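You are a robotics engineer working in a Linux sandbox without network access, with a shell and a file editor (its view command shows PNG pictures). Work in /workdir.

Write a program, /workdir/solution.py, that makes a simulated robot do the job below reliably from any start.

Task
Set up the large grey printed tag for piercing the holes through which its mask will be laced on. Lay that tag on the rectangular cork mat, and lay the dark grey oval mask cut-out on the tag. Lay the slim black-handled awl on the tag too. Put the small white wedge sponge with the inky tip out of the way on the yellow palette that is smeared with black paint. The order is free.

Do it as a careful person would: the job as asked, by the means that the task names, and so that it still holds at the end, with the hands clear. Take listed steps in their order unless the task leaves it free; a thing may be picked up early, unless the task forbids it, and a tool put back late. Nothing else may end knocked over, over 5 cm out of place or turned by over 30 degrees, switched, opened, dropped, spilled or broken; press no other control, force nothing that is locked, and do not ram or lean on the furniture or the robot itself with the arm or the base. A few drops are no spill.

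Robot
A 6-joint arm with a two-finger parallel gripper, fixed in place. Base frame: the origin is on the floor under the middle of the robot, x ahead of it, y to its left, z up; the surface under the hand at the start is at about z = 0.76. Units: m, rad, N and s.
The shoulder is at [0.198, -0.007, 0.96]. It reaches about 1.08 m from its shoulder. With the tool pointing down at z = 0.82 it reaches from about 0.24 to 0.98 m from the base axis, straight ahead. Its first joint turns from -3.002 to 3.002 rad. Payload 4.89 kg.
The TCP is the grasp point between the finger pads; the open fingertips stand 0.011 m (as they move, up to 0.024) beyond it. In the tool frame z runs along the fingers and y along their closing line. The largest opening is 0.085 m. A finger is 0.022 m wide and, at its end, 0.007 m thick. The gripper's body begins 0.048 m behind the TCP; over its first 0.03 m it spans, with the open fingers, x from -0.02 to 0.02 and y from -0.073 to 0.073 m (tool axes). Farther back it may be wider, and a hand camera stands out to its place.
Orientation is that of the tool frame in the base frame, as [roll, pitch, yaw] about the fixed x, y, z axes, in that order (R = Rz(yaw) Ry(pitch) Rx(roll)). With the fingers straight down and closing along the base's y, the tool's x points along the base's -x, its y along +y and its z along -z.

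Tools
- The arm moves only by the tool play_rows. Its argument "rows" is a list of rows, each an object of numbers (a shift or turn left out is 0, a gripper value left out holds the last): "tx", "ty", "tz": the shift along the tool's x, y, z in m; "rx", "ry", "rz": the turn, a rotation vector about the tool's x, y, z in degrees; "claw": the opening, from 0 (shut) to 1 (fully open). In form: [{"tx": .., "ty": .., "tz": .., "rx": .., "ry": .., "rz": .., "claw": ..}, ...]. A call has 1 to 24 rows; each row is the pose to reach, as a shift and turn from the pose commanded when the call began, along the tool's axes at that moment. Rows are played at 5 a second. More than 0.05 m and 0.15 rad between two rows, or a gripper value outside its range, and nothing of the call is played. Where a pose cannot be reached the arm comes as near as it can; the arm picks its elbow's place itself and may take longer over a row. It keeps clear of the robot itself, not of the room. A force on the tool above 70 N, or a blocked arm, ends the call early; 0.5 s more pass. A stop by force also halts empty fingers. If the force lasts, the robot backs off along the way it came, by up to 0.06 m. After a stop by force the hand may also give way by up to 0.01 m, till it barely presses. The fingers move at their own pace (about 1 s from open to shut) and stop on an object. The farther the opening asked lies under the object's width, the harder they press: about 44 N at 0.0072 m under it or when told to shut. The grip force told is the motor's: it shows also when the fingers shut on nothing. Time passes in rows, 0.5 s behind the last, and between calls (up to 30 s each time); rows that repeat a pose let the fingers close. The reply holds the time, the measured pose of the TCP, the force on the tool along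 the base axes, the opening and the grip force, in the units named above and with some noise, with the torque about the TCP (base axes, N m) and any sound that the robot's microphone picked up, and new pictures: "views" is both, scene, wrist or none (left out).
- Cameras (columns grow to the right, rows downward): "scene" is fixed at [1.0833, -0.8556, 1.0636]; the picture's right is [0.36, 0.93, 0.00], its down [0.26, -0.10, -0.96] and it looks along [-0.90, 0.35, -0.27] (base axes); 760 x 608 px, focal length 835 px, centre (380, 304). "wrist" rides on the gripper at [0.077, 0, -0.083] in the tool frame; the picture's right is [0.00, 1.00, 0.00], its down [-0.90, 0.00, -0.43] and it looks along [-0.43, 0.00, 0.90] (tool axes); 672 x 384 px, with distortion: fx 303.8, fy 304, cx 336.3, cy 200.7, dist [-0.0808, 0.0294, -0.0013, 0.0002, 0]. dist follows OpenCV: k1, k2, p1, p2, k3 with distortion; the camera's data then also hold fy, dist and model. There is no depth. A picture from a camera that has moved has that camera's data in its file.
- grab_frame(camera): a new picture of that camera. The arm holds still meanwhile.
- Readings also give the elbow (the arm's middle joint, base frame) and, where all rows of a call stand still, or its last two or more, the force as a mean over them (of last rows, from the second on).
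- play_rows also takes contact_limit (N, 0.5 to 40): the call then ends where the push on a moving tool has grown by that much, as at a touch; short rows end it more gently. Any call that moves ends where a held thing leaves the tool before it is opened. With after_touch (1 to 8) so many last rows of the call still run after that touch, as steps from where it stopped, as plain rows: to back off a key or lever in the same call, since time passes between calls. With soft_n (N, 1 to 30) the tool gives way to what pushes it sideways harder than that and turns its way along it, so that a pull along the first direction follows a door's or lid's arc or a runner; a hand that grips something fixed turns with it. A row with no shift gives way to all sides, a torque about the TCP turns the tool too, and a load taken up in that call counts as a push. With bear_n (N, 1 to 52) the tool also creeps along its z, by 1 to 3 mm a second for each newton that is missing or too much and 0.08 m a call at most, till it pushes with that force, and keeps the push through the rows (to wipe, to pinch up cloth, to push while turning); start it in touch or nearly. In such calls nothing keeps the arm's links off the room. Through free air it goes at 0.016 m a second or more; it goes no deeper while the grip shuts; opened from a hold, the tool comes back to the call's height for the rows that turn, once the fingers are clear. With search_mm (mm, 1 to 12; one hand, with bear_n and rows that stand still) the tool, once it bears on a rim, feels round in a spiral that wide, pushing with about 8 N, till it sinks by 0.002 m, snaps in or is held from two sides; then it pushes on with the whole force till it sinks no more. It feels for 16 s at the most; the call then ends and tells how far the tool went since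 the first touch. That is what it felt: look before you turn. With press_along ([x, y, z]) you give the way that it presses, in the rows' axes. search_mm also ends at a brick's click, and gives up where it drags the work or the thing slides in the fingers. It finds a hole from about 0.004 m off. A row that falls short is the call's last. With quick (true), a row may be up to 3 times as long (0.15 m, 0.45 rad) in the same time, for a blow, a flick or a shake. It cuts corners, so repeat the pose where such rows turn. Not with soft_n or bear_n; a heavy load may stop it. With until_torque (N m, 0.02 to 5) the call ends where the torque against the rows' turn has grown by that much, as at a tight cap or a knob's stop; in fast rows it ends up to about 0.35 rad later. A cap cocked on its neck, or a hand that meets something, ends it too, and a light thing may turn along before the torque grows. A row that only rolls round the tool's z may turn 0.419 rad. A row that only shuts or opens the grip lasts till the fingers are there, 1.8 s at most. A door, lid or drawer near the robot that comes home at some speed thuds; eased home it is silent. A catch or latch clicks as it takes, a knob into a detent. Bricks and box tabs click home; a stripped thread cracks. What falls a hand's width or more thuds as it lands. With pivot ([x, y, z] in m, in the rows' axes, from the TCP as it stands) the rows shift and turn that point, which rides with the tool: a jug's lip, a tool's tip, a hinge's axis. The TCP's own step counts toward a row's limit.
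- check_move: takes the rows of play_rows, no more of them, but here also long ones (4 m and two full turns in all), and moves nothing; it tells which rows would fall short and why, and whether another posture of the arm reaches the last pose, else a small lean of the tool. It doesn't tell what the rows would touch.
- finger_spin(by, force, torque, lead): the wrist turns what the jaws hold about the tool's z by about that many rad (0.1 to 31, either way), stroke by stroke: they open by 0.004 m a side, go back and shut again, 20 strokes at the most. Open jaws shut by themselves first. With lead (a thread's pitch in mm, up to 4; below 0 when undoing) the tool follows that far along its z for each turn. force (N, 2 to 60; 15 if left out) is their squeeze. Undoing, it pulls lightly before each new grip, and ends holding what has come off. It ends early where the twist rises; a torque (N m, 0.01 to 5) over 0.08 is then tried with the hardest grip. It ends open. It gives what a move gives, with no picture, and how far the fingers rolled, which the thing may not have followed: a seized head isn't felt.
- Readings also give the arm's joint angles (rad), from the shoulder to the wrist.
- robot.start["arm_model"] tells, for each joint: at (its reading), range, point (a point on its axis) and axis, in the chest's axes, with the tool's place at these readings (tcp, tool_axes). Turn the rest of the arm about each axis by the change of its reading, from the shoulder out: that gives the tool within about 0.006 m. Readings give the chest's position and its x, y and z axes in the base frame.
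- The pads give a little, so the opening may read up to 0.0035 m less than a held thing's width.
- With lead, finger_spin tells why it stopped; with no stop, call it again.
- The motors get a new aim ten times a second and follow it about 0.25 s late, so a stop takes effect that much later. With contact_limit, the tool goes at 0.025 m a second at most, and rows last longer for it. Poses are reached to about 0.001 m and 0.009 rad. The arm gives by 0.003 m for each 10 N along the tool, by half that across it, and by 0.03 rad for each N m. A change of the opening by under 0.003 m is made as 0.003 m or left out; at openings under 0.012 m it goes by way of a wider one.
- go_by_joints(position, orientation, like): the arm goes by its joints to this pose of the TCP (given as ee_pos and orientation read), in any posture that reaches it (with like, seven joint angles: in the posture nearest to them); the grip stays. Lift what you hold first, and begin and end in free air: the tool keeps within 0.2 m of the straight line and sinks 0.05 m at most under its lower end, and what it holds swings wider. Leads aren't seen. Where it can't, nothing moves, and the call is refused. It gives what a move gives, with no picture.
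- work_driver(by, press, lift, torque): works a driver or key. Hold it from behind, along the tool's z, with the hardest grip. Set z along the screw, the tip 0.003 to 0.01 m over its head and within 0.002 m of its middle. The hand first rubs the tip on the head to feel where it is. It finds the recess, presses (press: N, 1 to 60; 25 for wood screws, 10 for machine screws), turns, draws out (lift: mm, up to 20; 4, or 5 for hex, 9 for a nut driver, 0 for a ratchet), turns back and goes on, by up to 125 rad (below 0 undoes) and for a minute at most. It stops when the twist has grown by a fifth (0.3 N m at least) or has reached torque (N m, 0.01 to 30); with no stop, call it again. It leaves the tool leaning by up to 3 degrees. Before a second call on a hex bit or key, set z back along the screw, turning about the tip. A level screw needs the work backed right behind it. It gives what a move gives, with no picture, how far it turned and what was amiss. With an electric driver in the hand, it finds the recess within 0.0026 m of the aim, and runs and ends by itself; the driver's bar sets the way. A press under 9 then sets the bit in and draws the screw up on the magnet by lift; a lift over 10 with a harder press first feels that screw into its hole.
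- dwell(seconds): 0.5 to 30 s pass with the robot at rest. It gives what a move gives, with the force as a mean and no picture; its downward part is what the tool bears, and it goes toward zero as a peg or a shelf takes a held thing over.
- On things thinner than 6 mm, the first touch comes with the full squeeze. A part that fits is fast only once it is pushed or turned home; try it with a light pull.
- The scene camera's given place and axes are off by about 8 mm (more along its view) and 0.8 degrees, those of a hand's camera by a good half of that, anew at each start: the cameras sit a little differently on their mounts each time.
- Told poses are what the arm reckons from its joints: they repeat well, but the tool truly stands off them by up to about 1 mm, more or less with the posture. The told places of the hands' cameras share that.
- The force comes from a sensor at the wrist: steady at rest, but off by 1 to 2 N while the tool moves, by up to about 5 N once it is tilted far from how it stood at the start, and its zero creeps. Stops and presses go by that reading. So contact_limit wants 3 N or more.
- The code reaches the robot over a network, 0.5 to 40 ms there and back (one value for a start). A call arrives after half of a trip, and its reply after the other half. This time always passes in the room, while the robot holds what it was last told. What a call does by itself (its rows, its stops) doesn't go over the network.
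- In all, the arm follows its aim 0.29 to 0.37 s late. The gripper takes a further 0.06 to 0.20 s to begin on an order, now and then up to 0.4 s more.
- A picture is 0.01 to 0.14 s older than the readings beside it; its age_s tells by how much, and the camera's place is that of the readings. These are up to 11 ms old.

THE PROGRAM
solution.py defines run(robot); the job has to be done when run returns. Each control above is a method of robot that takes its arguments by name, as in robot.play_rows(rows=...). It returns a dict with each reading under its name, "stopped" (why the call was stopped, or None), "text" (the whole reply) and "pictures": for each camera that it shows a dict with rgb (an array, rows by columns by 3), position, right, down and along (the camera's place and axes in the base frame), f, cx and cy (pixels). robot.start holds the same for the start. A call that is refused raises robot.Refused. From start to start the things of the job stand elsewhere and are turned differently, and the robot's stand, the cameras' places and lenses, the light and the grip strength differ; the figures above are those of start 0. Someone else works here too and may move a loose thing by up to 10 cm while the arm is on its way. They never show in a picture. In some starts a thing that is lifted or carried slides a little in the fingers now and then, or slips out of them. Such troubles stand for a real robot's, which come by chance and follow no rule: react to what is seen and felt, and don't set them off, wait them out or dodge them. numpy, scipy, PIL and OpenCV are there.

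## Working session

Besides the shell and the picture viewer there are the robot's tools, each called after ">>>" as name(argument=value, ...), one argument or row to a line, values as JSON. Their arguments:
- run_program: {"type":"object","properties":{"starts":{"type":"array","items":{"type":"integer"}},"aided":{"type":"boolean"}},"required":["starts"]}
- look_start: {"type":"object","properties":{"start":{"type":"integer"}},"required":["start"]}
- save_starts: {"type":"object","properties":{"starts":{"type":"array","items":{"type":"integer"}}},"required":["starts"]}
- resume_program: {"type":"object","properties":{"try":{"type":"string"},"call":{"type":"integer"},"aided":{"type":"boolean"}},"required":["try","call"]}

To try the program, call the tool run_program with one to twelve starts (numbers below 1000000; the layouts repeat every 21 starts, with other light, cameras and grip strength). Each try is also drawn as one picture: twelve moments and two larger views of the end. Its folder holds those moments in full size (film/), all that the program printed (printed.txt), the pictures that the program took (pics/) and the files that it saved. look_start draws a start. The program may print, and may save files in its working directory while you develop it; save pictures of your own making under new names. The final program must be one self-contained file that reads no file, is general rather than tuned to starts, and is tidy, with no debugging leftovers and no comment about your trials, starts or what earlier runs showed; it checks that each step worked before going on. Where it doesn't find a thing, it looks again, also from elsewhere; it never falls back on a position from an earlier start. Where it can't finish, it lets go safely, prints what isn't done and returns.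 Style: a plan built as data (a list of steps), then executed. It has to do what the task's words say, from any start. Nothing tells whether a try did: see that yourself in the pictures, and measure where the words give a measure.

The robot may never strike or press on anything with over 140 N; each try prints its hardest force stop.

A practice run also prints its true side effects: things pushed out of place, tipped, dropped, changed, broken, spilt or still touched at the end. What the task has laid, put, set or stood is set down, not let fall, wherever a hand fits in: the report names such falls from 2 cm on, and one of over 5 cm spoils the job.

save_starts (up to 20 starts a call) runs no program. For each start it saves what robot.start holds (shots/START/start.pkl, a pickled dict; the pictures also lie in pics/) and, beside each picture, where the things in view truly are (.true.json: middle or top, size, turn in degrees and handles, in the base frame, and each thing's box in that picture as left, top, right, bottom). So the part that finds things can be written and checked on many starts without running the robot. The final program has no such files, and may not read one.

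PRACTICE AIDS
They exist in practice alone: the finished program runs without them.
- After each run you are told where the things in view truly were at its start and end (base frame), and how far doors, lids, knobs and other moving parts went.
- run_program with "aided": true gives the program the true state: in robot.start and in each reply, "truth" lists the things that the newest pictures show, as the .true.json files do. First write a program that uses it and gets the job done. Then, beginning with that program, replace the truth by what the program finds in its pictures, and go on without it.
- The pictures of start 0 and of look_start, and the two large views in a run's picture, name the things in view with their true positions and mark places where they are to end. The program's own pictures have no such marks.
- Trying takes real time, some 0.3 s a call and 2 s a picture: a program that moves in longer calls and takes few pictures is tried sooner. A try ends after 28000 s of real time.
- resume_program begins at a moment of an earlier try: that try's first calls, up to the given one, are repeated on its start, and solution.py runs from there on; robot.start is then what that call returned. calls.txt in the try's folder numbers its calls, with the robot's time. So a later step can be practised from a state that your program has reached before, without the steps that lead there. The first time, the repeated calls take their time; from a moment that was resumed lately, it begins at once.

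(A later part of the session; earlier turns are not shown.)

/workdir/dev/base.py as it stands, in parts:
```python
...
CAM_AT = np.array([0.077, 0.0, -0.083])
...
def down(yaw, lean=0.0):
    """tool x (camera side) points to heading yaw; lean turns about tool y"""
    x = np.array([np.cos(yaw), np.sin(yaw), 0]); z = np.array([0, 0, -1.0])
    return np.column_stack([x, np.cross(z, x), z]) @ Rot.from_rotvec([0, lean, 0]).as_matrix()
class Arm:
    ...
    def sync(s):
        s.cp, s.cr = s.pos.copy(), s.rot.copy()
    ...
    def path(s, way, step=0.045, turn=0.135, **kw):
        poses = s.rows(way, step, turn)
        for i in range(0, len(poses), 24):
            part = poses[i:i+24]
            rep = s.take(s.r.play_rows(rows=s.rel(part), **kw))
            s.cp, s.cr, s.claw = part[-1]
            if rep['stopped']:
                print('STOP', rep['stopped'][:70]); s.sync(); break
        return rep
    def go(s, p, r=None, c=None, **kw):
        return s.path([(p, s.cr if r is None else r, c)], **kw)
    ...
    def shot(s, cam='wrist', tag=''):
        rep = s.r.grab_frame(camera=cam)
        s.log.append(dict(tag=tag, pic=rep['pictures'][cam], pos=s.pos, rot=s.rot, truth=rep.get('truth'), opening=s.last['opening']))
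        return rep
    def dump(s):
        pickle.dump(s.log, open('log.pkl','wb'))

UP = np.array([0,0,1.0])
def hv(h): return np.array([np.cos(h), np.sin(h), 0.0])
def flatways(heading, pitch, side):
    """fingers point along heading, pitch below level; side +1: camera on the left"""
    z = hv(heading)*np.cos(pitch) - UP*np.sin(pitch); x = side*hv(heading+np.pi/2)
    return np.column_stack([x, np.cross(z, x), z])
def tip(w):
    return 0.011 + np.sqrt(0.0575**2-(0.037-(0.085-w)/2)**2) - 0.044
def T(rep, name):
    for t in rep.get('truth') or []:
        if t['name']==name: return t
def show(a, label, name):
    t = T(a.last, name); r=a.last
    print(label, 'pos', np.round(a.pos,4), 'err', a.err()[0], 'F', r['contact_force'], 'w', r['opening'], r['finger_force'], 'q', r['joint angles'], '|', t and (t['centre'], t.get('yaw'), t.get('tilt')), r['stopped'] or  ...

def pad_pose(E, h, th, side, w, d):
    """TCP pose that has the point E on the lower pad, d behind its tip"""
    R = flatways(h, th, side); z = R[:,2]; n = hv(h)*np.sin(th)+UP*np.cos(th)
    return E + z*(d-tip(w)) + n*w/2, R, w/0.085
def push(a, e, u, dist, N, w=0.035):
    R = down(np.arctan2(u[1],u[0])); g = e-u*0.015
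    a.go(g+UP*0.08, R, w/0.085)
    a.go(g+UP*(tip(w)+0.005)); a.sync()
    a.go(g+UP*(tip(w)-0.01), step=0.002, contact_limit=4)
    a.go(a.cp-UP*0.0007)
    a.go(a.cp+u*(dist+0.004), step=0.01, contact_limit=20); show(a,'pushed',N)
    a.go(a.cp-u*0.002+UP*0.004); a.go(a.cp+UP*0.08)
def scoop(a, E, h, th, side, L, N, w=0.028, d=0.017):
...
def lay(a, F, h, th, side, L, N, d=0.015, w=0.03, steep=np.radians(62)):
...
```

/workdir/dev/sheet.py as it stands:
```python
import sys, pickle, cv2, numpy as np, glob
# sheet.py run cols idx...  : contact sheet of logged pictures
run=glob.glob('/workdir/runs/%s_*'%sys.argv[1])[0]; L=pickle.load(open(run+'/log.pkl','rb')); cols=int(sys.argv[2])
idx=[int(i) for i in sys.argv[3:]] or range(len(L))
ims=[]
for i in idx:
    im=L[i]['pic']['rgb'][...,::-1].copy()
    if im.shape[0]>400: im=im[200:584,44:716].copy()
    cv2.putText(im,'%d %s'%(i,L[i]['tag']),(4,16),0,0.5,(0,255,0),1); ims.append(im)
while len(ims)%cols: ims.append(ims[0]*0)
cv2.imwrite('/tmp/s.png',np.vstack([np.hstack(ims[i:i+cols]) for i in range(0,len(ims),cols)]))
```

```bash
cd /workdir; head -12 runs/008_start0/printed.txt; python3 dev/sheet.py 008 2 2 3 4 5 6 7 8 9
```

```text
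STOP stopped in row 6: the force on the tool changed by as much as was aske
pushed pos [ 0.3467 -0.4394  0.7832] err [-0.6  0.3  0.6] F [0.4, -0.1, 0.0] w 0.0356 0.0 q [-1.253, 0.438, 0.0, 2.087, 2.525, 1.567, -0.431] | ([0.282, -0.368, 0.761], -137.0, 0) 
beside pos [ 0.2858 -0.275   0.7753] err [-0.2 -0.3 -0.6] F [0.7, 0.0, 0.7] w 0.0284 0.0 q [-0.702, 0.567, 0.0, 2.456, 2.855, 2.529, 0.201] | ([0.282, -0.368, 0.761], -137.0, 0) 
under pos [ 0.2676 -0.2915  0.7754] err [-0.2  0.2 -0.5] F [1.4, 0.0, 0.4] w 0.0284 0.1 q [-0.77, 0.599, 0.0, 2.485, 3.012, 2.536, 0.082] | ([0.282, -0.368, 0.761], -137.0, 0) 
shut pos [ 0.2673 -0.2919  0.7782] err [-0.5 -0.2  2.3] F [0.5, 1.3, 8.4] w 0.0083 44.0 q [-0.761, 0.602, 0.0, 2.482, 2.997, 2.56, 0.106] | ([0.279, -0.372, 0.767], -135.0, 7) 
raised pos [ 0.2697 -0.2898  0.7932] err [-1.1 -0.9  1.7] F [-1.6, -1.4, 6.5] w 0.0053 41.1 q [-0.752, 0.539, 0.0, 2.482, 2.92, 2.559, 0.122] | ([0.283, -0.37, 0.775], -135.0, 18) 
raised pos [ 0.2663 -0.2932  0.8054] err [-0.8 -0.9  1.7] F [-0.5, -1.3, 6.1] w 0.0023 37.7 q [-0.766, 0.497, 0.0, 2.491, 2.911, 2.559, 0.096] | ([0.281, -0.371, 0.782], -134.0, 27) 
raised pos [ 0.2622 -0.2972  0.8144] err [-0.  -0.3 -0.7] F [1.5, -0.1, 0.2] w 0.0013 36.4 q [-0.791, 0.457, 0.0, 2.501, 2.918, 2.538, 0.044] | ([0.279, -0.374, 0.787], -134.0, 34) 
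lifted pos [ 0.2621 -0.2972  0.8445] err [-0.1 -0.3 -0.6] F [0.7, -0.1, 0.3] w 0.0013 36.4 q [-0.791, 0.342, 0.0, 2.498, 2.8, 2.538, 0.044] | ([0.279, -0.373, 0.817], -134.0, 35) 
carried pos [ 0.5974 -0.6416  0.9499] err [-1.3 -0.3 -0.1] F [-0.2, 2.9, -2.5] w 0.0013 36.6 q [-1.103, 0.695, 0.0, 1.566, 3.079, 1.337, -1.782] | ([0.671, -0.62, 0.918], -42.0, 42) 
over pos [ 0.5982 -0.641   0.8415] err [-0.5  0.3  0.4] F [-0.4, 2.9, -2.3] w 0.0013 36.0 q [-1.101, 0.874, 0.0, 1.58, 3.272, 1.339, -1.778] | ([0.672, -0.619, 0.81], -42.0, 42) 
STOP stopped in row 8: the force on the tool changed by as much as was aske
```

View /tmp/s.png

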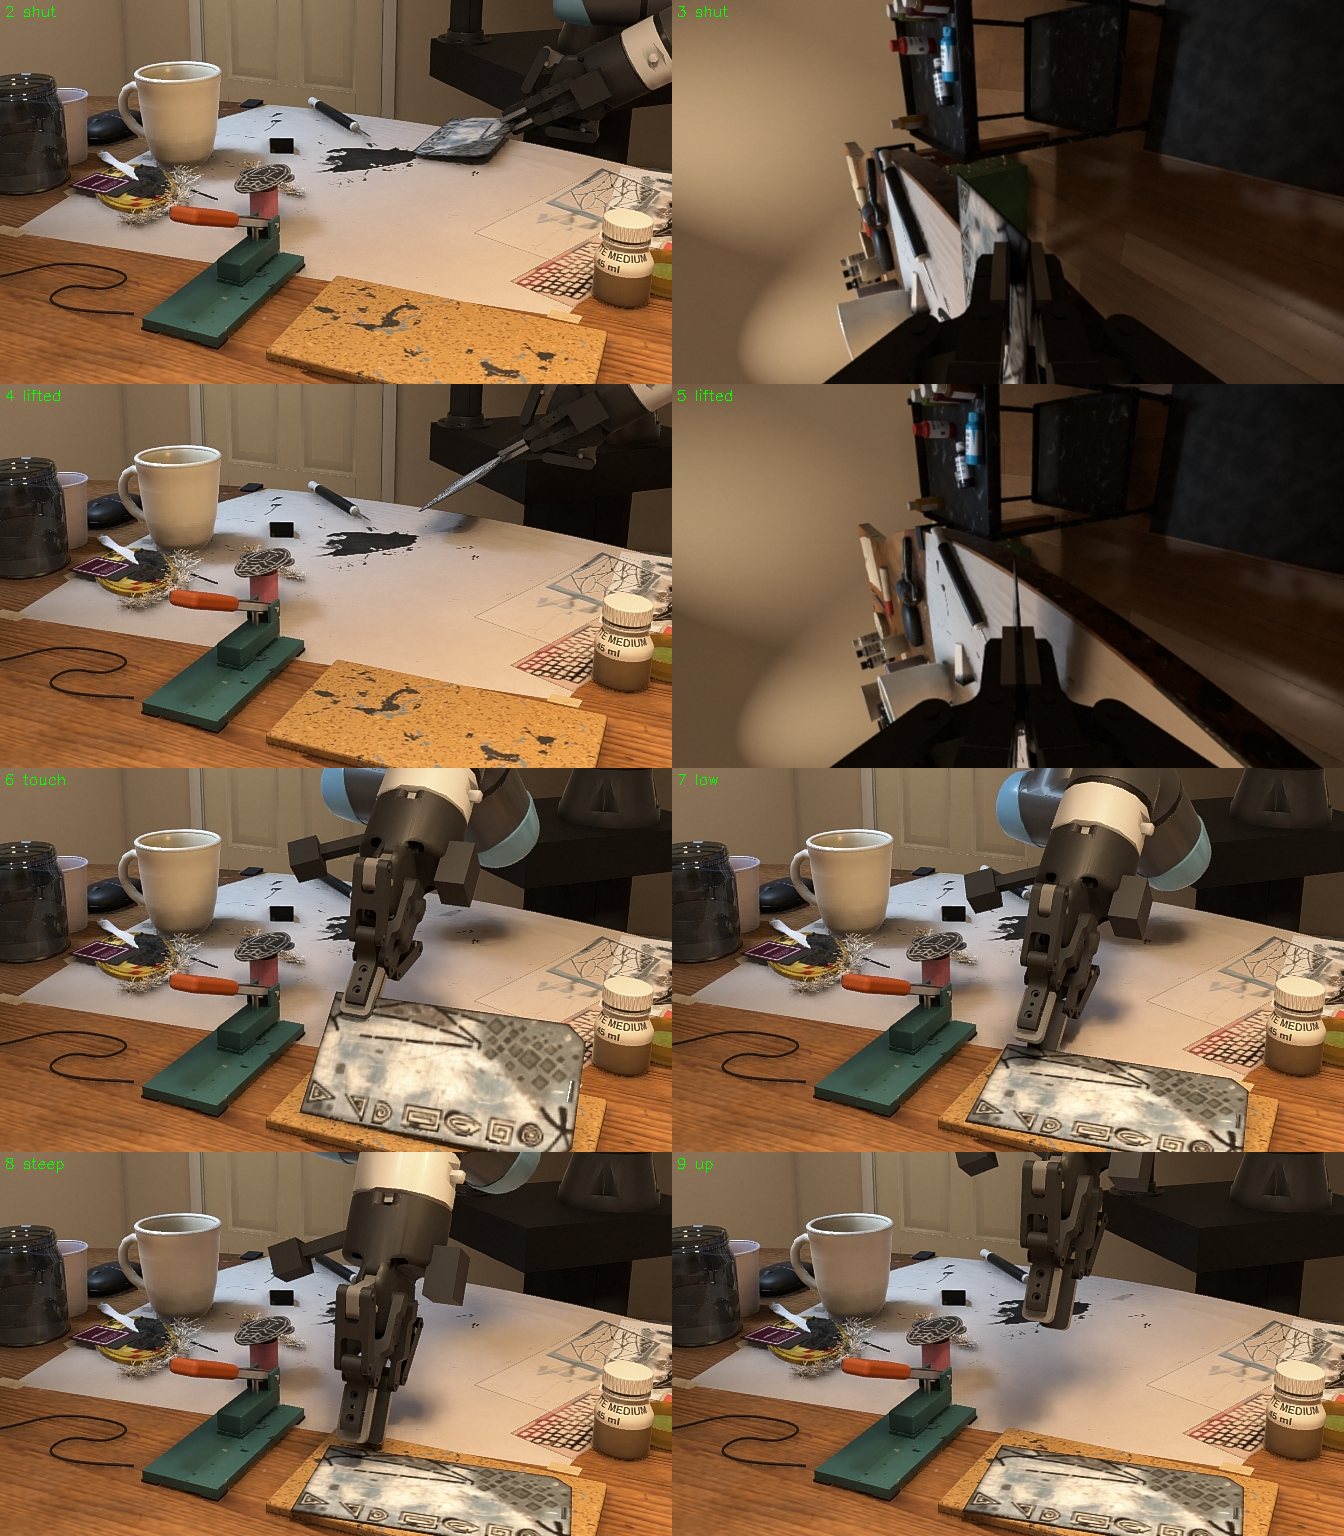

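```bash
cd /workdir; cat dev/base.py > solution.py; cat >> solution.py <<'E'
def look(a, p, h, yaw, tag):
    R = down(np.radians(yaw), np.radians(25.5))
    a.go(np.r_[p[:2],0.76+h] - R@CAM_AT, R); a.sync(); a.shot('wrist',tag)
def run(robot):
    a = Arm(robot); N='mask cut-out'
    a.go([a.pos[0],a.pos[1],1.0], c=1)
    a.go([0.45,-0.5,1.0], down(np.radians(135)))
    look(a,[0.16,-0.49],0.17,135,'awl')
    look(a,[0.23,-0.58],0.20,135,'sponge')
    a.go(a.cp+UP*0.1)
    look(a,[0.32,-0.75],0.26,225,'palette')
    look(a,[0.424,-0.665],0.2,225,'mask')
    t = T(a.last, N); c = np.array(t['centre']); c[2]=0.8035
    h=np.radians(t['yaw']+90); f=hv(h); th=np.radians(35); side=-1; w=0.028; d=0.017; L=0.052
    E=c-f*0.038
    p,R,cl = pad_pose(E, h, th, side, w, d)
    a.go(p-f*0.03+UP*0.1, R, cl); a.sync()
    a.go(p-f*0.03, step=0.02); show(a,'beside',N)
    a.go(p, step=0.005); show(a,'under',N); a.shot('scene','under'); a.shot('wrist','under')
    F=E+f*L; arc=lambda al: F-f*L*np.cos(al)+UP*L*np.sin(al)
    a.path([pad_pose(arc(np.radians(al)),h,th,side,ww,d) for al,ww in ((4,0.024),(8,0.02),(12,0.016),(15,0.012))]); show(a,'half',N); a.shot('scene','half')
    a.path([pad_pose(arc(np.radians(al)),h,th,side,0,d) for al in (22,29,36,40)]); show(a,'shut',N); a.shot('scene','shut')
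    a.go(a.cp+UP*0.03,step=0.01); show(a,'lifted',N)
    t=T(a.last,'printed tag'); tc=np.array(t['centre']); tc[2]=0.769
    h2=np.radians(-45-60); f=hv(h2); th=np.radians(42)
    F=tc+hv(np.radians(-45))*0.012+hv(np.radians(-135))*0.02+f*0.038
    p,R,_ = pad_pose(F-f*0.076*np.cos(th)+UP*0.076*np.sin(th), h2, th, -1, 0, 0.017)
    a.path([(a.cp+UP*0.06,a.cr,None),(np.r_[p[:2],0.95],R,None)], step=0.03); show(a,'carried',N)
    lay(a, F, h2, th, -1, 0.076, N, d=0.017)
    a.dump()
E
tail -3 runs/008_start0/calls.txt
```

```text
35 53.7 s play_rows
36 54.8 s play_rows
37 54.8 s grab_frame
```

>>> resume_program(
  try="008_start0",
  call=37,
  aided=true,
)

```text
start 0: the program ran to its end; ended at 98 s after 34 calls; force stops 0; side effects: none; picture: runs/009_start0/film.png
truly, at the start (base frame, m): printed tag middle [0.42, -0.517, 0.761], turned -137.0 degrees; cork piercing mat top [0.665, -0.615, 0.768], turned -135.0 degrees; mask cut-out middle [0.424, -0.665, 0.804], turned -135.0 degrees; awl middle [0.159, -0.488, 0.767], turned 4.0 degrees; wedge sponge middle [0.23, -0.588, 0.767]; paint palette middle [0.3, -0.761, 0.765], turned -135.0 degrees; ink roller middle [0.041, -0.647, 0.77], turned -135.0 degrees; coffee mug middle [0.222, -0.712, 0.81], turned -127.0 degrees; short eyelash yarn middle [0.327, -0.628, 0.761]; rubber roller middle [0.073, -0.679, 0.777], turned to -0.0 degrees (shut 0.0, open 360.0); cord offcut middle [0.339, -0.701, 0.761]; thread spool middle [0.424, -0.665, 0.782], turned -135.0 degrees; leaf stencil middle [0.52, -0.366, 0.761], its own corners [[0.53, -0.233, 0.761], [0.413, -0.285, 0.761], [0.509, -0.499, 0.76], [0.626, -0.447, 0.761]], 100% lying open; computer mouse middle [0.106, -0.76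, 0.773], turned -135.0 degrees; long eyelash yarn middle [0.338, -0.733, 0.761]; plastic spatula middle [0.238, -0.765, 0.764], turned -135.0 degrees
truly, at the end (base frame, m): printed tag middle [0.668, -0.621, 0.769], turned -37.0 degrees; cork piercing mat top [0.665, -0.615, 0.768], turned -135.0 degrees; mask cut-out middle [0.66, -0.653, 0.77], turned 165.0 degrees; awl middle [0.159, -0.488, 0.767], turned 4.0 degrees; wedge sponge middle [0.23, -0.588, 0.767]; paint palette middle [0.3, -0.761, 0.765], turned -135.0 degrees; cork piercing mat middle [0.665, -0.615, 0.764], turned -135.0 degrees; lid middle [0.648, -0.454, 0.818], turned 15.0 degrees; medium jar middle [0.648, -0.454, 0.79], turned 15.0 degrees; punch lever middle [0.549, -0.733, 0.826], turned to -0.0 degrees (shut 0.0, open 24.0); brick stencil middle [0.598, -0.444, 0.76], its own corners [[0.597, -0.37, 0.76], [0.546, -0.391, 0.76], [0.598, -0.519, 0.76], [0.649, -0.498, 0.76]], 100% lying open; punch pin middle [0.514, -0.698, 0.787], slid to -0.0 (shut 0.0, open 0.006); lever punch middle [0.543, -0.727, 0.782], turned -135.0 degrees; shallow paint pot middle [0.645, -0.405, 0.768], turned -135.0 degrees; small glue bottle middle [0.639, -0.368, 0.768], turned -66.0 degrees; thread spool middle [0.422, -0.662, 0.782], turned -135.0 degrees
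truly, parts that move: rubber roller turns from 0 (shut) to 360 (open) degrees: -0 at the start, -0 to -0 on the way, -0 at the end; punch pin slides from 0 (shut) to 6 (open) mm: -0 at the start, -0 to -0 on the way, -0 at the end; punch lever turns from 0 (shut) to 24 (open) degrees: -0 at the start, -0 to -0 on the way, -0 at the end
[-0.3, 2.3, -2.1] w 0.0281 0.1 q [-1.48, 0.798, 0.0, 2.03, 3.655, 1.018, -2.021] | ([0.424, -0.665, 0.804], -135.0, 0) 
under pos [ 0.3999 -0.6398  0.8183] err [ 1.1  0.  -0.6] F [-0.5, 3.2, -2.5] w 0.0281 0.0 q [-1.443, 0.826, 0.0, 1.944, 3.611, 1.045, -1.993] | ([0.424, -0.665, 0.804], -135.0, 0) 
half pos [ 0.3978 -0.6373  0.8262] err [1.3 0.2 0. ] F [-0.5, 2.8, -2.8] w 0.0119 0.0 q [-1.449, 0.808, 0.0, 1.957, 3.615, 1.037, -1.99] | ([0.427, -0.667, 0.806], -135.0, 15) 
shut pos [ 0.4025 -0.6425  0.8405] err [ 1.   0.  -0.6] F [0.4, 3.3, -3.3] w 0.0007 36.5 q [-1.44, 0.782, 0.0, 1.943, 3.574, 1.044, -1.984] | ([0.43, -0.67, 0.814], -135.0, 35) 
lifted pos [ 0.4022 -0.6426  0.8708] err [ 0.7 -0.1 -0.3] F [-0.3, 3.3, -2.9] w 0.0007 36.5 q [-1.44, 0.712, 0.0, 1.95, 3.515, 1.042, -1.984] | ([0.43, -0.67, 0.844], -135.0, 35) 
carried pos [ 0.6688 -0.6189  0.951 ] err [0.3 0.7 1. ] F [0.5, 0.9, -1.3] w 0.0007 36.7 q [-0.768, 0.901, 0.0, 1.086, 2.482, 2.274, -0.689] | ([0.66, -0.653, 0.919], 165.0, 42) 
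over pos [ 0.6685 -0.6195  0.8331] err [-0.   0.1  0.4] F [0.3, 1.7, -0.9] w 0.0007 36.8 q [-0.77, 1.052, 0.0, 1.121, 2.672, 2.272, -0.691] | ([0.659, -0.654, 0.801], 165.0, 42) 
STOP stopped in row 7: the force on the tool changed by as much as was aske
touch pos [ 0.6687 -0.6194  0.8259] err [0. 0. 0.] F [0.2, 0.7, -0.2] w 0.0007 36.6 q [-0.768, 1.065, 0.0, 1.119, 2.684, 2.274, -0.693] | ([0.66, -0.654, 0.795], 165.0, 41) stopped in row 7: the force on the tool changed by as much as was asked; the commanded pose now lies on the row's line, as far along as the tool got
dz [0.0001823  0.00018365 0.00120401]
open pos [ 0.6687 -0.6194  0.826 ] err [0.  0.  0.1] F [0.3, 1.5, -1.2] w 0.03 0.2 q [-0.768, 1.065, 0.0, 1.121, 2.684, 2.274, -0.693] | ([0.661, -0.65, 0.789], 165.0, 30) 
low pos [ 0.6702 -0.6136  0.8033] err [-0.1 -0.6  0.1] F [0.4, 1.3, -1.0] w 0.03 0.1 q [-0.761, 1.094, 0.0, 1.122, 2.704, 2.281, -0.686] | ([0.661, -0.65, 0.777], 165.0, 10) 
steep pos [ 0.6674 -0.6227  0.8043] err [-0.4 -0.3  0.1] F [0.1, 0.6, -1.1] w 0.03 0.1 q [-0.841, 1.038, 0.0, 1.026, 2.346, 1.976, -0.641] | ([0.659, -0.654, 0.776], 165.0, 10) 
out pos [ 0.6743 -0.5984  0.8047] err [ 0.1 -0.2  0.5] F [0.0, 0.6, -1.3] w 0.03 0.1 q [-0.815, 1.012, 0.0, 1.075, 2.358, 1.984, -0.613] | ([0.66, -0.653, 0.77], 165.0, 0) 
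up pos [ 0.6746 -0.5984  0.884 ] err [ 0.4 -0.2 -0.2] F [0.3, 0.6, -1.1] w 0.03 0.2 q [-0.815, 0.92, 0.0, 1.035, 2.225, 1.983, -0.613] | ([0.66, -0.653, 0.77], 165.0, 0)
```

```bash
cd /workdir; python3 dev/sheet.py 009 2 0 1 2 3 4 11
```

```text
(no output)
```

View /tmp/s.png

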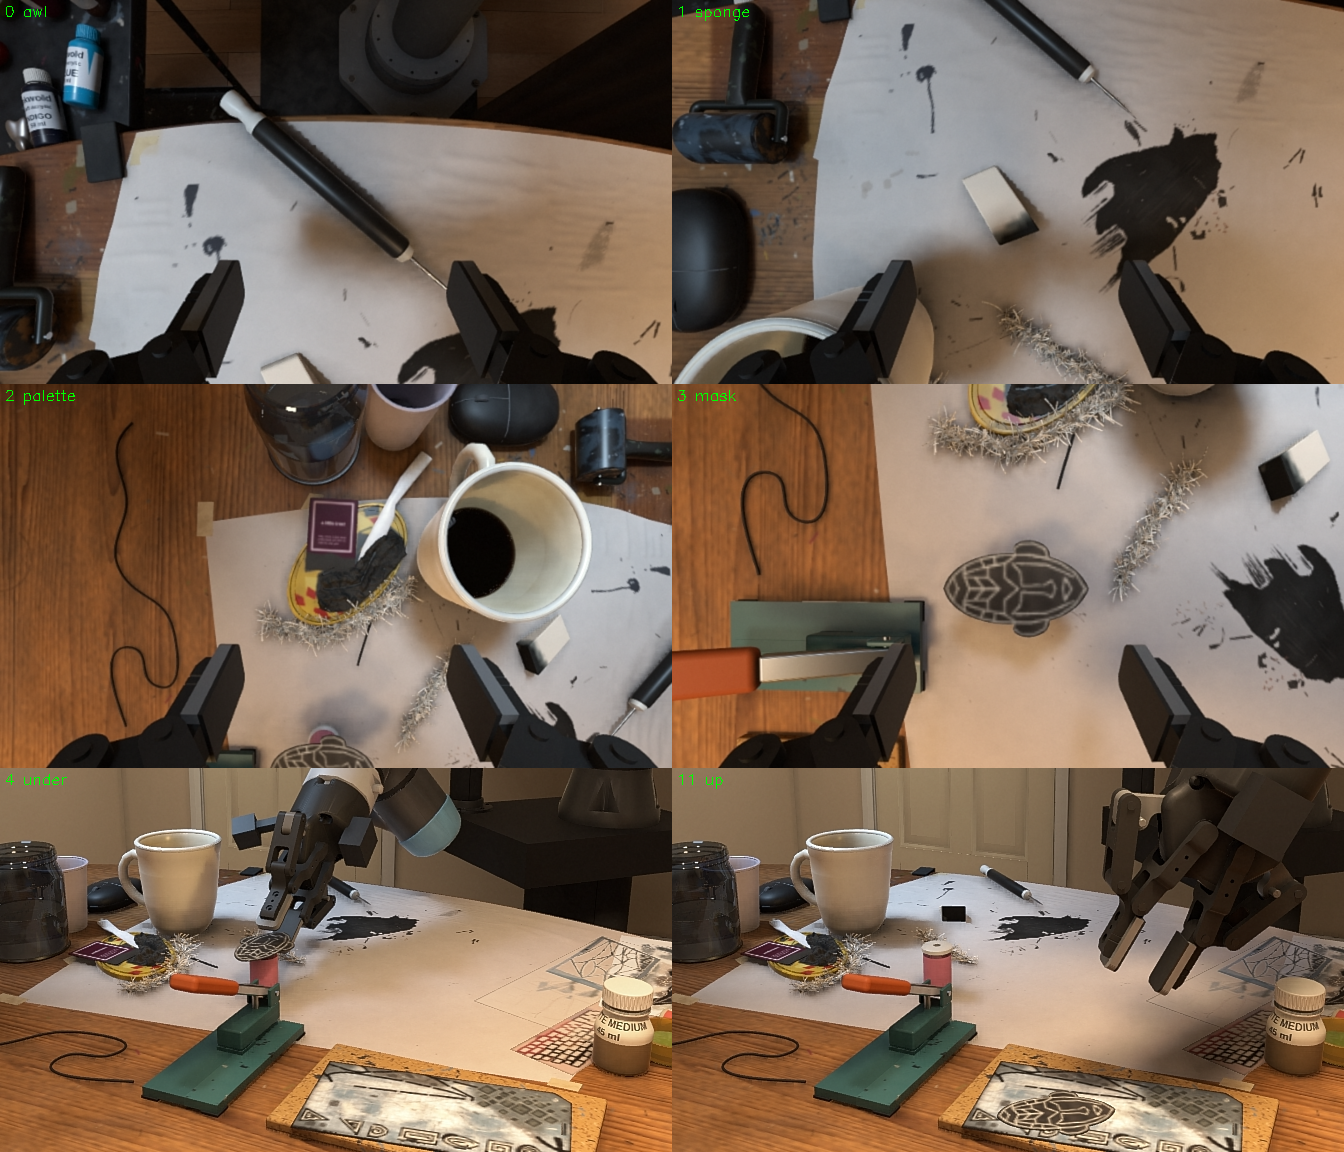

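```bash
cd /workdir; python3 - <<'E'
import pickle, numpy as np
for s in range(23):
    d=pickle.load(open(f'shots/{s}/start.pkl','rb')); c=d['pictures']['scene']; w=d['pictures']['wrist']
    r=c['along']+c['down']*(0.7*608-c['cy'])/c['f']; p=c['position']+r*(0.76-c['position'][2])/r[2]
    print(s, np.round(p[:2],2), round(np.degrees(np.arctan2(p[1],p[0]-0.06))), c['f'], w['f'],w['fy'],w['cx'],w['cy'],w['dist'][:2], np.round(d['joint angles'],1))
E
cat > dev/aided.py <<'E'
def look(a, p, h, yaw, tag, lean=25.5):
    R = down(np.radians(yaw), np.radians(lean))
    if a.cp[2]<0.9: a.go(np.r_[a.cp[:2],0.91])
    turn(a, np.r_[p[:2],0.76+h] - R@CAM_AT, R); a.sync(); a.shot('wrist',tag)
    for t in a.log[-1]['truth']:
        c=np.array(t.get('centre',t.get('top'))); k=t['name']+('' if 'centre' in t else '_top')
        if k in SEEN and np.linalg.norm(c-SEEN[k])>0.004: print('   moved',k,SEEN[k],c,t.get('yaw'),t.get('tilt'),'at',tag)
        SEEN[k]=c
    a.last=dict(a.last,truth=a.log[-1]['truth'])
SEEN={}
def head(R): return np.degrees(np.arctan2(R[1,0],R[0,0]))%360
def turn(a,p,R,**kw):
    h0,h1=[(head(r)+45)%360-45 for r in (a.cr,R)]
    if abs(h0-h1)>150: a.path([((a.cp+p)/2,down(np.radians((h0+h1)/2)),None),(p,R,None)],**kw)
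    else: a.go(p,R,**kw)
def C(a,N):
    t=T(a.last,N); return np.array(t['centre']), t
def near(h): return (h+45)%180-45+(0 if (h+45)%180>=90 else 180)
def run(robot):
    a = Arm(robot)
    try: job(a,robot)
    except Exception:
        import traceback; print(traceback.format_exc()[-500:])
    a.dump()
def job(a,robot):
    a.go([a.pos[0],a.pos[1],1.03], c=1)
    ax=np.array([0.06,0,0])
    for b,r,yaw,lean in [(-82,.7,-90,25.5),(-64,.7,-90,25.5),(-46,.7,-90,25.5),(-28,.7,-90,25.5),(-35,.55,180,5),(-55,.58,180,5),(-75,.55,180,5),(-66,.75,90,25.5),(-48,.75,90,25.5),(-30,.75,90,25.5)]:
        look(a, ax+hv(np.radians(b))*r, 0.36, (b+yaw+45)%360-45, 'survey', lean)
    mat=np.array(SEEN['cork piercing mat_top'])
    # sponge
    N='wedge sponge'
    look(a,SEEN[N],0.26,165,'sponge'); c,t=C(a,N); K=np.array(t['corners']); e=K[0]-K[3]+K[1]-K[2]
    if np.linalg.norm(e)<np.linalg.norm(K[1]-K[0]+K[2]-K[3]): e=K[1]-K[0]+K[2]-K[3]
    yaw=(np.degrees(np.arctan2(e[1],e[0]))-45)%180+45; R=down(np.radians(yaw)); w=0.042
    g=np.r_[c[:2],0.76+0.003+tip(0.02)]
    a.go(g+UP*0.12,R,w/0.085); a.sync(); a.shot('wrist','sponge hover'); show(a,'hover',N)
    a.go(g,step=0.01,contact_limit=6); show(a,'down',N)
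    a.path([(a.cp,a.cr,0.017/0.085)]*3); show(a,'shut',N); a.shot('wrist','sponge held')
    a.go(a.cp+UP*0.12,step=0.02); show(a,'lifted',N); a.shot('wrist','sponge held')
    pal=SEEN['paint palette']; g=np.r_[pal[:2]+[0.015,0.0],0.769+0.003+tip(0.02)]
    R=down(np.radians(238))
    a.go(g+UP*0.12,R,step=0.03); a.sync(); a.shot('wrist','palette hover'); show(a,'over',N)
    a.go(g+UP*0.008,step=0.015,contact_limit=6); a.go(g-UP*0.006,step=0.002,contact_limit=3); show(a,'set',N)
    a.path([(a.cp,a.cr,0.036/0.085)]*3); a.go(a.cp+UP*0.13,step=0.02); show(a,'up',N); a.go(a.cp,c=1)
    look(a,pal+[0.02,0,0],0.26,225,'sponge done')
    # tag
    N='printed tag'
    look(a,SEEN[N],0.26,135,'tag'); c,t=C(a,N); c[2]=0.76; u=hv(np.radians(t['yaw']-90))
    B=np.array([-.7071,.7071,0]); dist=(mat@B+0.463-c@B)/(u@B)
    push(a, c-u*0.0855, u, dist, N); a.go(a.cp,c=1)
    look(a,c+u*dist,0.26,135,'tag at edge')
    c,t=C(a,N); c[2]=0.7605; u = hv(np.radians(t['yaw']-90))
    h = np.radians(t['yaw']); th=np.radians(35)
    E = c+u*(0.0855-0.02)-hv(h)*0.044
    a.go(E+UP*0.15-hv(h)*0.03, flatways(h,th,-1))
    scoop(a, E, h, th, -1, 0.088, N)
    h2=np.radians(-50); f=hv(h2); right=hv(h2-np.pi/2)
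    F = mat+f*0.040+right*(0.0855-0.02)
    th=np.radians(42)
    p,R,_ = pad_pose(F-f*0.088*np.cos(th)+UP*0.088*np.sin(th), h2, th, -1, 0, 0.015)
    a.path([(np.r_[(a.cp[:2]+p[:2])/2,0.91], flatways((h+h2)/2,th,-1), None),(np.r_[p[:2],0.9],R,None)], step=0.03); show(a,'carried',N); a.shot('wrist','tag held')
    lay(a, F, h2, th, -1, 0.088, N); a.go(a.cp,c=1)
    look(a,mat+B*0.09,0.26,45,'tag done')
    N='mask cut-out'
    look(a,SEEN[N],0.28,135,'mask'); look(a,SEEN[N],0.28,225,'mask')
    c,t=C(a,N); c[2]-=0.0005
    h=np.radians(t['yaw']+90); f=hv(h); th=np.radians(35); side=-1; w=0.028; d=0.018; L=0.052
    E=c-f*0.038
    p,R,cl = pad_pose(E, h, th, side, w, d)
    a.go(p-f*0.03+UP*0.1, R, cl); a.sync()
    a.go(p-f*0.03, step=0.02); show(a,'beside',N); a.shot('wrist','mask beside')
    a.go(p, step=0.005); show(a,'under',N)
    F=E+f*L; arc=lambda al: F-f*L*np.cos(al)+UP*L*np.sin(al)
    a.path([pad_pose(arc(np.radians(al)),h,th,side,ww,d) for al,ww in ((4,0.024),(8,0.02),(12,0.016),(16,0.012))]); show(a,'half',N)
    a.path([pad_pose(arc(np.radians(al))+UP*k,h,th,side,0,d) for al,k in ((28,0),(35,0.004),(35,0.01))]); show(a,'shut',N)
    a.go(a.cp+UP*0.03,step=0.01); show(a,'lifted',N); a.shot('wrist','mask held')
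    tc=SEEN['printed tag'].copy()
    h2=np.radians(-45-60); f=hv(h2); th=np.radians(42)
    F=tc-B*0.012+hv(np.radians(-135))*0.02+f*0.038
    p,R,_ = pad_pose(F-f*0.076*np.cos(th)+UP*0.076*np.sin(th), h2, th, -1, 0, 0.017)
    a.path([(a.cp+UP*0.02,a.cr,None),(np.r_[p[:2],0.9],R,None)], step=0.03); show(a,'carried',N)
    lay(a, F, h2, th, -1, 0.076, N, d=0.017); a.go(a.cp,c=1)
    look(a,mat+B*0.09,0.26,45,'mask done')
    N='awl'
    look(a,SEEN[N],0.26,135,'awl'); c,t=C(a,N); ha=np.radians(t['yaw']); yaw=(t['yaw']-30)%180+30
    R=down(np.radians(yaw)); w=0.03
    g=np.r_[(c-hv(ha)*0.018)[:2],0.76+0.0015+tip(0.014)]
    a.go(g+UP*0.11,R,w/0.085); a.sync(); a.shot('wrist','awl hover'); show(a,'hover',N)
    a.go(g,step=0.01,contact_limit=6); show(a,'down',N)
    a.path([(a.cp,a.cr,0)]*3); show(a,'shut',N)
    a.go(a.cp+UP*0.1,step=0.02); show(a,'lifted',N); a.shot('wrist','awl held')
    s=np.sign(R[:,0]@hv(ha)); tc=SEEN['printed tag']; R=Rot.from_rotvec(hv(np.radians(-135))*np.radians(8)).as_matrix()@down(np.radians(45))
    g=tc+B*0.027-s*R[:,0]*0.018+UP*0.0075-R[:,2]*(tip(0.014)-0.0055)
    a.go(g+UP*0.11,R,step=0.03); a.sync(); show(a,'over',N); a.shot('wrist','awl over')
    a.go(g+UP*0.008,step=0.015,contact_limit=6); a.go(g-UP*0.006,step=0.002,contact_limit=3); show(a,'set',N)
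    a.path([(a.cp,a.cr,0.022/0.085)]*3); show(a,'open',N); a.go(a.cp+UP*0.02,step=0.005); a.go(a.cp+UP*0.11); show(a,'up',N); a.go(a.cp,c=1)
    look(a,mat+B*0.09,0.26,45,'awl done'); a.shot('scene','end')
E
sed -i -E "s/; a\.shot\('scene','[a-z]+'\)//g; s/; a\.shot\('wrist','(under|shut|lifted)'\)//g" dev/base.py
sed -i "s/print(label, 'pos'.*/print(label, np.round(a.pos,3), 'err', a.err()[0], 'F', r['contact_force'], 'w', r['opening'], r['finger_force'], '|', t and (t['centre'], t.get('yaw'), t.get('tilt')), (r['stopped'] or '')[:60])/; s/print('STOP', rep\['stopped'\]\[:70\])/'changed by' in rep['stopped'] or print('STOP', rep['stopped'][:90])/" dev/base.py
cat dev/base.py dev/aided.py > solution.py; echo "    print(' '*3000)" >/dev/null
```

```text
0 [ 0.46 -0.61] -57 835.2 303.8 304.0 336.3 200.7 [-0.0808  0.0294] [-1.6 -0.2  0.   2.1  1.9  1.6 -1.6]
1 [ 0.5  -0.53] -51 800.2 303.8 304.0 336.3 200.7 [-0.0808  0.0294] [-2.   0.7  0.   0.8  1.6  1.6 -2. ]
2 [ 0.52 -0.47] -45 743.8 303.8 304.0 336.3 200.7 [-0.0808  0.0294] [-1.2  0.2  0.   1.7  1.9  1.6 -1.2]
3 [ 0.48 -0.57] -53 800.5 303.8 304.0 336.3 200.7 [-0.0808  0.0294] [-0.9  0.1  0.   1.9  2.   1.6 -0.9]
4 [ 0.5  -0.59] -54 743.5 303.8 304.0 336.3 200.7 [-0.0808  0.0294] [-0.8 -0.   0.   2.1  2.   1.6 -0.8]
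5 [ 0.46 -0.61] -57 835.1 303.8 304.0 336.3 200.7 [-0.0808  0.0294] [-1.1  0.2  0.   1.7  2.   1.6 -1.1]
6 [ 0.47 -0.4 ] -44 702.0 303.8 304.0 336.3 200.7 [-0.0808  0.0294] [-1.2  0.   0.   1.8  1.9  1.6 -1.2]
7 [ 0.43 -0.4 ] -48 600.4 303.8 304.0 336.3 200.7 [-0.0808  0.0294] [-2.   0.8  0.   1.   1.8  1.6 -2. ]
8 [ 0.55 -0.62] -52 763.2 303.8 304.0 336.3 200.7 [-0.0808  0.0294] [-1.5  0.3  0.   1.6  2.   1.6 -1.5]
9 [ 0.61 -0.38] -35 661.3 303.8 304.0 336.3 200.7 [-0.0808  0.0294] [-0.5 -0.1  0.   1.9  1.9  1.6 -0.5]
10 [ 0.56 -0.49] -44 716.4 303.8 304.0 336.3 200.7 [-0.0808  0.0294] [-1.4 -0.1  0.   1.8  1.8  1.6 -1.4]
11 [ 0.58 -0.64] -51 793.1 303.8 304.0 336.3 200.7 [-0.0808  0.0294] [-1.2 -0.1  0.   1.9  1.8  1.6 -1.2]
12 [ 0.45 -0.47] -50 719.5 303.8 304.0 336.3 200.7 [-0.0808  0.0294] [-1.3 -0.1  0.   2.   1.9  1.6 -1.3]
13 [ 0.53 -0.44] -43 705.9 303.8 304.0 336.3 200.7 [-0.0808  0.0294] [-1.  -0.1  0.   2.   1.8  1.6 -1. ]
14 [ 0.47 -0.63] -57 743.2 303.8 304.0 336.3 200.7 [-0.0808  0.0294] [-1.3  0.2  0.   1.8  2.   1.6 -1.3]
15 [ 0.54 -0.55] -49 773.8 303.8 304.0 336.3 200.7 [-0.0808  0.0294] [-1.1 -0.1  0.   1.9  1.8  1.6 -1.1]
16 [ 0.57 -0.54] -47 728.3 303.8 304.0 336.3 200.7 [-0.0808  0.0294] [-1.8  0.2  0.   1.8  2.   1.6 -1.8]
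17 [ 0.51 -0.54] -50 762.8 303.8 304.0 336.3 200.7 [-0.0808  0.0294] [-0.9  0.1  0.   1.8  1.8  1.6 -0.9]
18 [ 0.55 -0.51] -46 753.1 303.8 304.0 336.3 200.7 [-0.0808  0.0294] [-0.9  0.1  0.   1.8  1.9  1.6 -0.9]
19 [ 0.44 -0.44] -49 669.4 303.8 304.0 336.3 200.7 [-0.0808  0.0294] [-1.  -0.2  0.   2.1  1.9  1.6 -1. ]
20 [ 0.52 -0.57] -51 835.2 303.8 304.0 336.3 200.7 [-0.0808  0.0294] [-0.6 -0.1  0.   2.1  2.   1.6 -0.6]
21 [ 0.48 -0.58] -54 835.2 303.8 304.0 336.3 200.7 [-0.0808  0.0294] [-2.   0.1  0.   1.8  1.9  1.6 -2. ]
22 [ 0.43 -0.4 ] -47 835.2 303.8 304.0 336.3 200.7 [-0.0808  0.0294] [-0.6 -0.3  0.   2.2  1.9  1.6 -0.6]
```

>>> run_program(
  starts=[20],
  aided=true,
)

```text
start 20: the program ran to its end; ended at 194 s after 120 calls; force stops 0; side effects: awl on the floor; picture: runs/010_start20/film.png
truly, at the start (base frame, m): printed tag middle [0.42, -0.446, 0.761], turned -137.0 degrees; cork piercing mat top [0.665, -0.544, 0.768], turned -135.0 degrees; mask cut-out middle [0.424, -0.594, 0.804], turned -135.0 degrees; awl middle [0.221, -0.393, 0.767], turned -68.0 degrees; wedge sponge middle [0.23, -0.517, 0.767]; paint palette middle [0.3, -0.69, 0.765], turned -135.0 degrees; painted sheet middle [0.537, -0.213, 0.76], its own corners [[0.517, -0.094, 0.76], [0.418, -0.193, 0.76], [0.558, -0.333, 0.761], [0.657, -0.234, 0.76]], 100% lying open; leaf stencil middle [0.52, -0.295, 0.761], its own corners [[0.53, -0.162, 0.761], [0.413, -0.214, 0.761], [0.509, -0.429, 0.76], [0.626, -0.376, 0.761]], 100% lying open; elastic offcut middle [0.607, -0.296, 0.761]; small glue bottle middle [0.639, -0.297, 0.768], turned -66.0 degrees; gel plate middle [0.735, -0.141, 0.766], turned -135.0 degrees; shallow paint pot middle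 [0.645, -0.335, 0.768], turned -135.0 degrees; lid middle [0.648, -0.383, 0.818], turned 15.0 degrees; brick stencil middle [0.598, -0.374, 0.76], its own corners [[0.597, -0.299, 0.76], [0.546, -0.32, 0.76], [0.598, -0.448, 0.76], [0.649, -0.427, 0.76]], 100% lying open; medium jar middle [0.648, -0.383, 0.79], turned 15.0 degrees; rubber stamp middle [0.778, 0.0, 0.799], turned -45.0 degrees
truly, at the end (base frame, m): printed tag middle [0.662, -0.539, 0.769], turned -42.0 degrees; cork piercing mat top [0.665, -0.545, 0.768], turned -135.0 degrees; mask cut-out middle [0.652, -0.575, 0.77], turned 165.0 degrees; wedge sponge middle [0.317, -0.692, 0.775]; paint palette middle [0.3, -0.69, 0.765], turned -135.0 degrees; lid middle [0.648, -0.383, 0.818], turned 15.0 degrees; cork piercing mat middle [0.665, -0.545, 0.764], turned -135.0 degrees; punch lever middle [0.55, -0.662, 0.826], turned to -0.0 degrees (shut 0.0, open 24.0); medium jar middle [0.648, -0.383, 0.79], turned 15.0 degrees; brick stencil middle [0.598, -0.374, 0.76], its own corners [[0.597, -0.299, 0.76], [0.546, -0.32, 0.76], [0.598, -0.448, 0.76], [0.649, -0.427, 0.76]], 100% lying open; lever punch middle [0.543, -0.656, 0.782], turned -135.0 degrees; thread spool middle [0.422, -0.592, 0.782], turned -135.0 degrees; shallow paint pot middle [0.645, -0.335, 0.768], turned -135.0 degrees; elastic offcut middle [0.607, -0.296, 0.761]; small glue bottle middle [0.639, -0.297, 0.768], turned -66.0 degrees; leaf stencil middle [0.52, -0.295, 0.761], its own corners [[0.53, -0.162, 0.761], [0.413, -0.214, 0.761], [0.509, -0.429, 0.76], [0.626, -0.376, 0.761]], 100% lying open
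truly, parts that move: rubber roller turns from 0 (shut) to 360 (open) degrees: -0 at the start, -0 to -0 on the way, -0 at the end; punch lever turns from 0 (shut) to 24 (open) degrees: -0 at the start, -0 to -0 on the way, -0 at the end; binder clip handle turns from 0 (shut) to 32 (open) degrees: -0 at the start, -0 to -0 on the way, -0 at the end; punch pin slides from 0 (shut) to 6 (open) mm: -0 at the start, -0 to -0 on the way, -0 at the end
 35.8 | ([0.427, -0.598, 0.82], -135.0, 35) 
lifted [ 0.4   -0.57   0.877] err [-0.4 -0.3  0.3] F [-3.6, 1.6, -2.7] w 0.0007 35.4 | ([0.427, -0.597, 0.85], -135.0, 35) 
carried [ 0.667 -0.542  0.9  ] err [0.2 0.7 0.5] F [-5.1, 1.1, -2.7] w 0.0007 35.4 | ([0.658, -0.575, 0.868], 165.0, 42) 
over [ 0.667 -0.543  0.833] err [ 0.5 -0.1  0.6] F [-6.1, 1.1, -1.4] w 0.0007 36.0 | ([0.658, -0.576, 0.801], 165.0, 42) 
touch [ 0.667 -0.542  0.827] err [0. 0. 0.] F [-5.7, 1.0, -1.8] w 0.0007 35.4 | ([0.658, -0.576, 0.795], 165.0, 42) stopped in row 6: the force on the tool changed by as much a
dz [6.82376539e-04 8.35674051e-05 1.90400926e-03]
open [ 0.667 -0.542  0.827] err [-0.1  0.   0.1] F [-5.6, 1.3, -2.2] w 0.03 0.0 | ([0.659, -0.572, 0.789], 165.0, 30) 
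low [ 0.668 -0.536  0.803] err [-0.5  0.2  0.1] F [-5.5, 1.2, -2.2] w 0.03 0.1 | ([0.658, -0.574, 0.775], 165.0, 9) 
steep [ 0.665 -0.545  0.804] err [-0.4  0.4  0.2] F [-3.0, 2.0, -0.8] w 0.03 0.0 | ([0.656, -0.579, 0.77], 165.0, 0) 
out [ 0.672 -0.522  0.804] err [-0.4 -0.4 -0.2] F [-3.6, 1.1, -1.0] w 0.03 0.1 | ([0.656, -0.579, 0.77], 165.0, 0) 
up [ 0.672 -0.521  0.884] err [-0.2 -0.2  0.2] F [-3.4, 1.3, -1.5] w 0.03 0.1 | ([0.656, -0.579, 0.77], 165.0, 0) 
   moved mask cut-out [ 0.424 -0.594  0.804] [ 0.656 -0.579  0.77 ] 165.0 0 at mask done
hover [ 0.003 -0.332  0.911] err [0. 0. 0.] F [1.3, -0.6, 1.1] w 0.0779 0.0 | ([-0.161, -0.265, 0.009], 159.0, 45) 
down [ 0.003 -0.332  0.911] err [147.3 -60.6 125.4] F [1.3, -0.6, 1.3] w 0.03 0.1 | ([-0.161, -0.265, 0.009], 159.0, 45) 
shut [ 0.003 -0.332  0.911] err [147.3 -60.6 125.4] F [1.3, -0.6, 1.1] w 0.0 33.4 | ([-0.161, -0.265, 0.009], 159.0, 45) 
lifted [ 0.004 -0.332  0.914] err [147.7 -60.6  28.4] F [0.4, -0.4, 1.3] w 0.0 34.0 | ([-0.161, -0.265, 0.009], 159.0, 45) 
over [ 0.778 -0.598  0.931] err [0. 0. 0.] F [-1.0, 1.0, 0.0] w 0.0 34.1 | ([-0.161, -0.265, 0.009], 159.0, 45) 
set [ 0.633 -0.535  0.794] err [0. 0. 0.] F [-0.5, 0.5, 1.3] w 0.0 33.8 | ([-0.161, -0.265, 0.009], 159.0, 45) stopped in row 8: the force on the tool changed by as much a
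open [ 0.633 -0.535  0.795] err [ 0.1 -0.4  1.5] F [-0.3, -0.1, 3.1] w 0.0221 0.0 | ([-0.161, -0.265, 0.009], 159.0, 45) 
up [ 0.633 -0.535  0.924] err [-0.4  0.1  0.3] F [-1.2, 1.0, -1.0] w 0.0221 0.1 | ([-0.161, -0.265, 0.009], 159.0, 45) 
   moved printed tag [ 0.666 -0.543  0.769] [ 0.662 -0.539  0.769] -42.0 0 at awl done
   moved mask cut-out [ 0.656 -0.579  0.77 ] [ 0.652 -0.575  0.77 ] 165.0 0 at awl done
```

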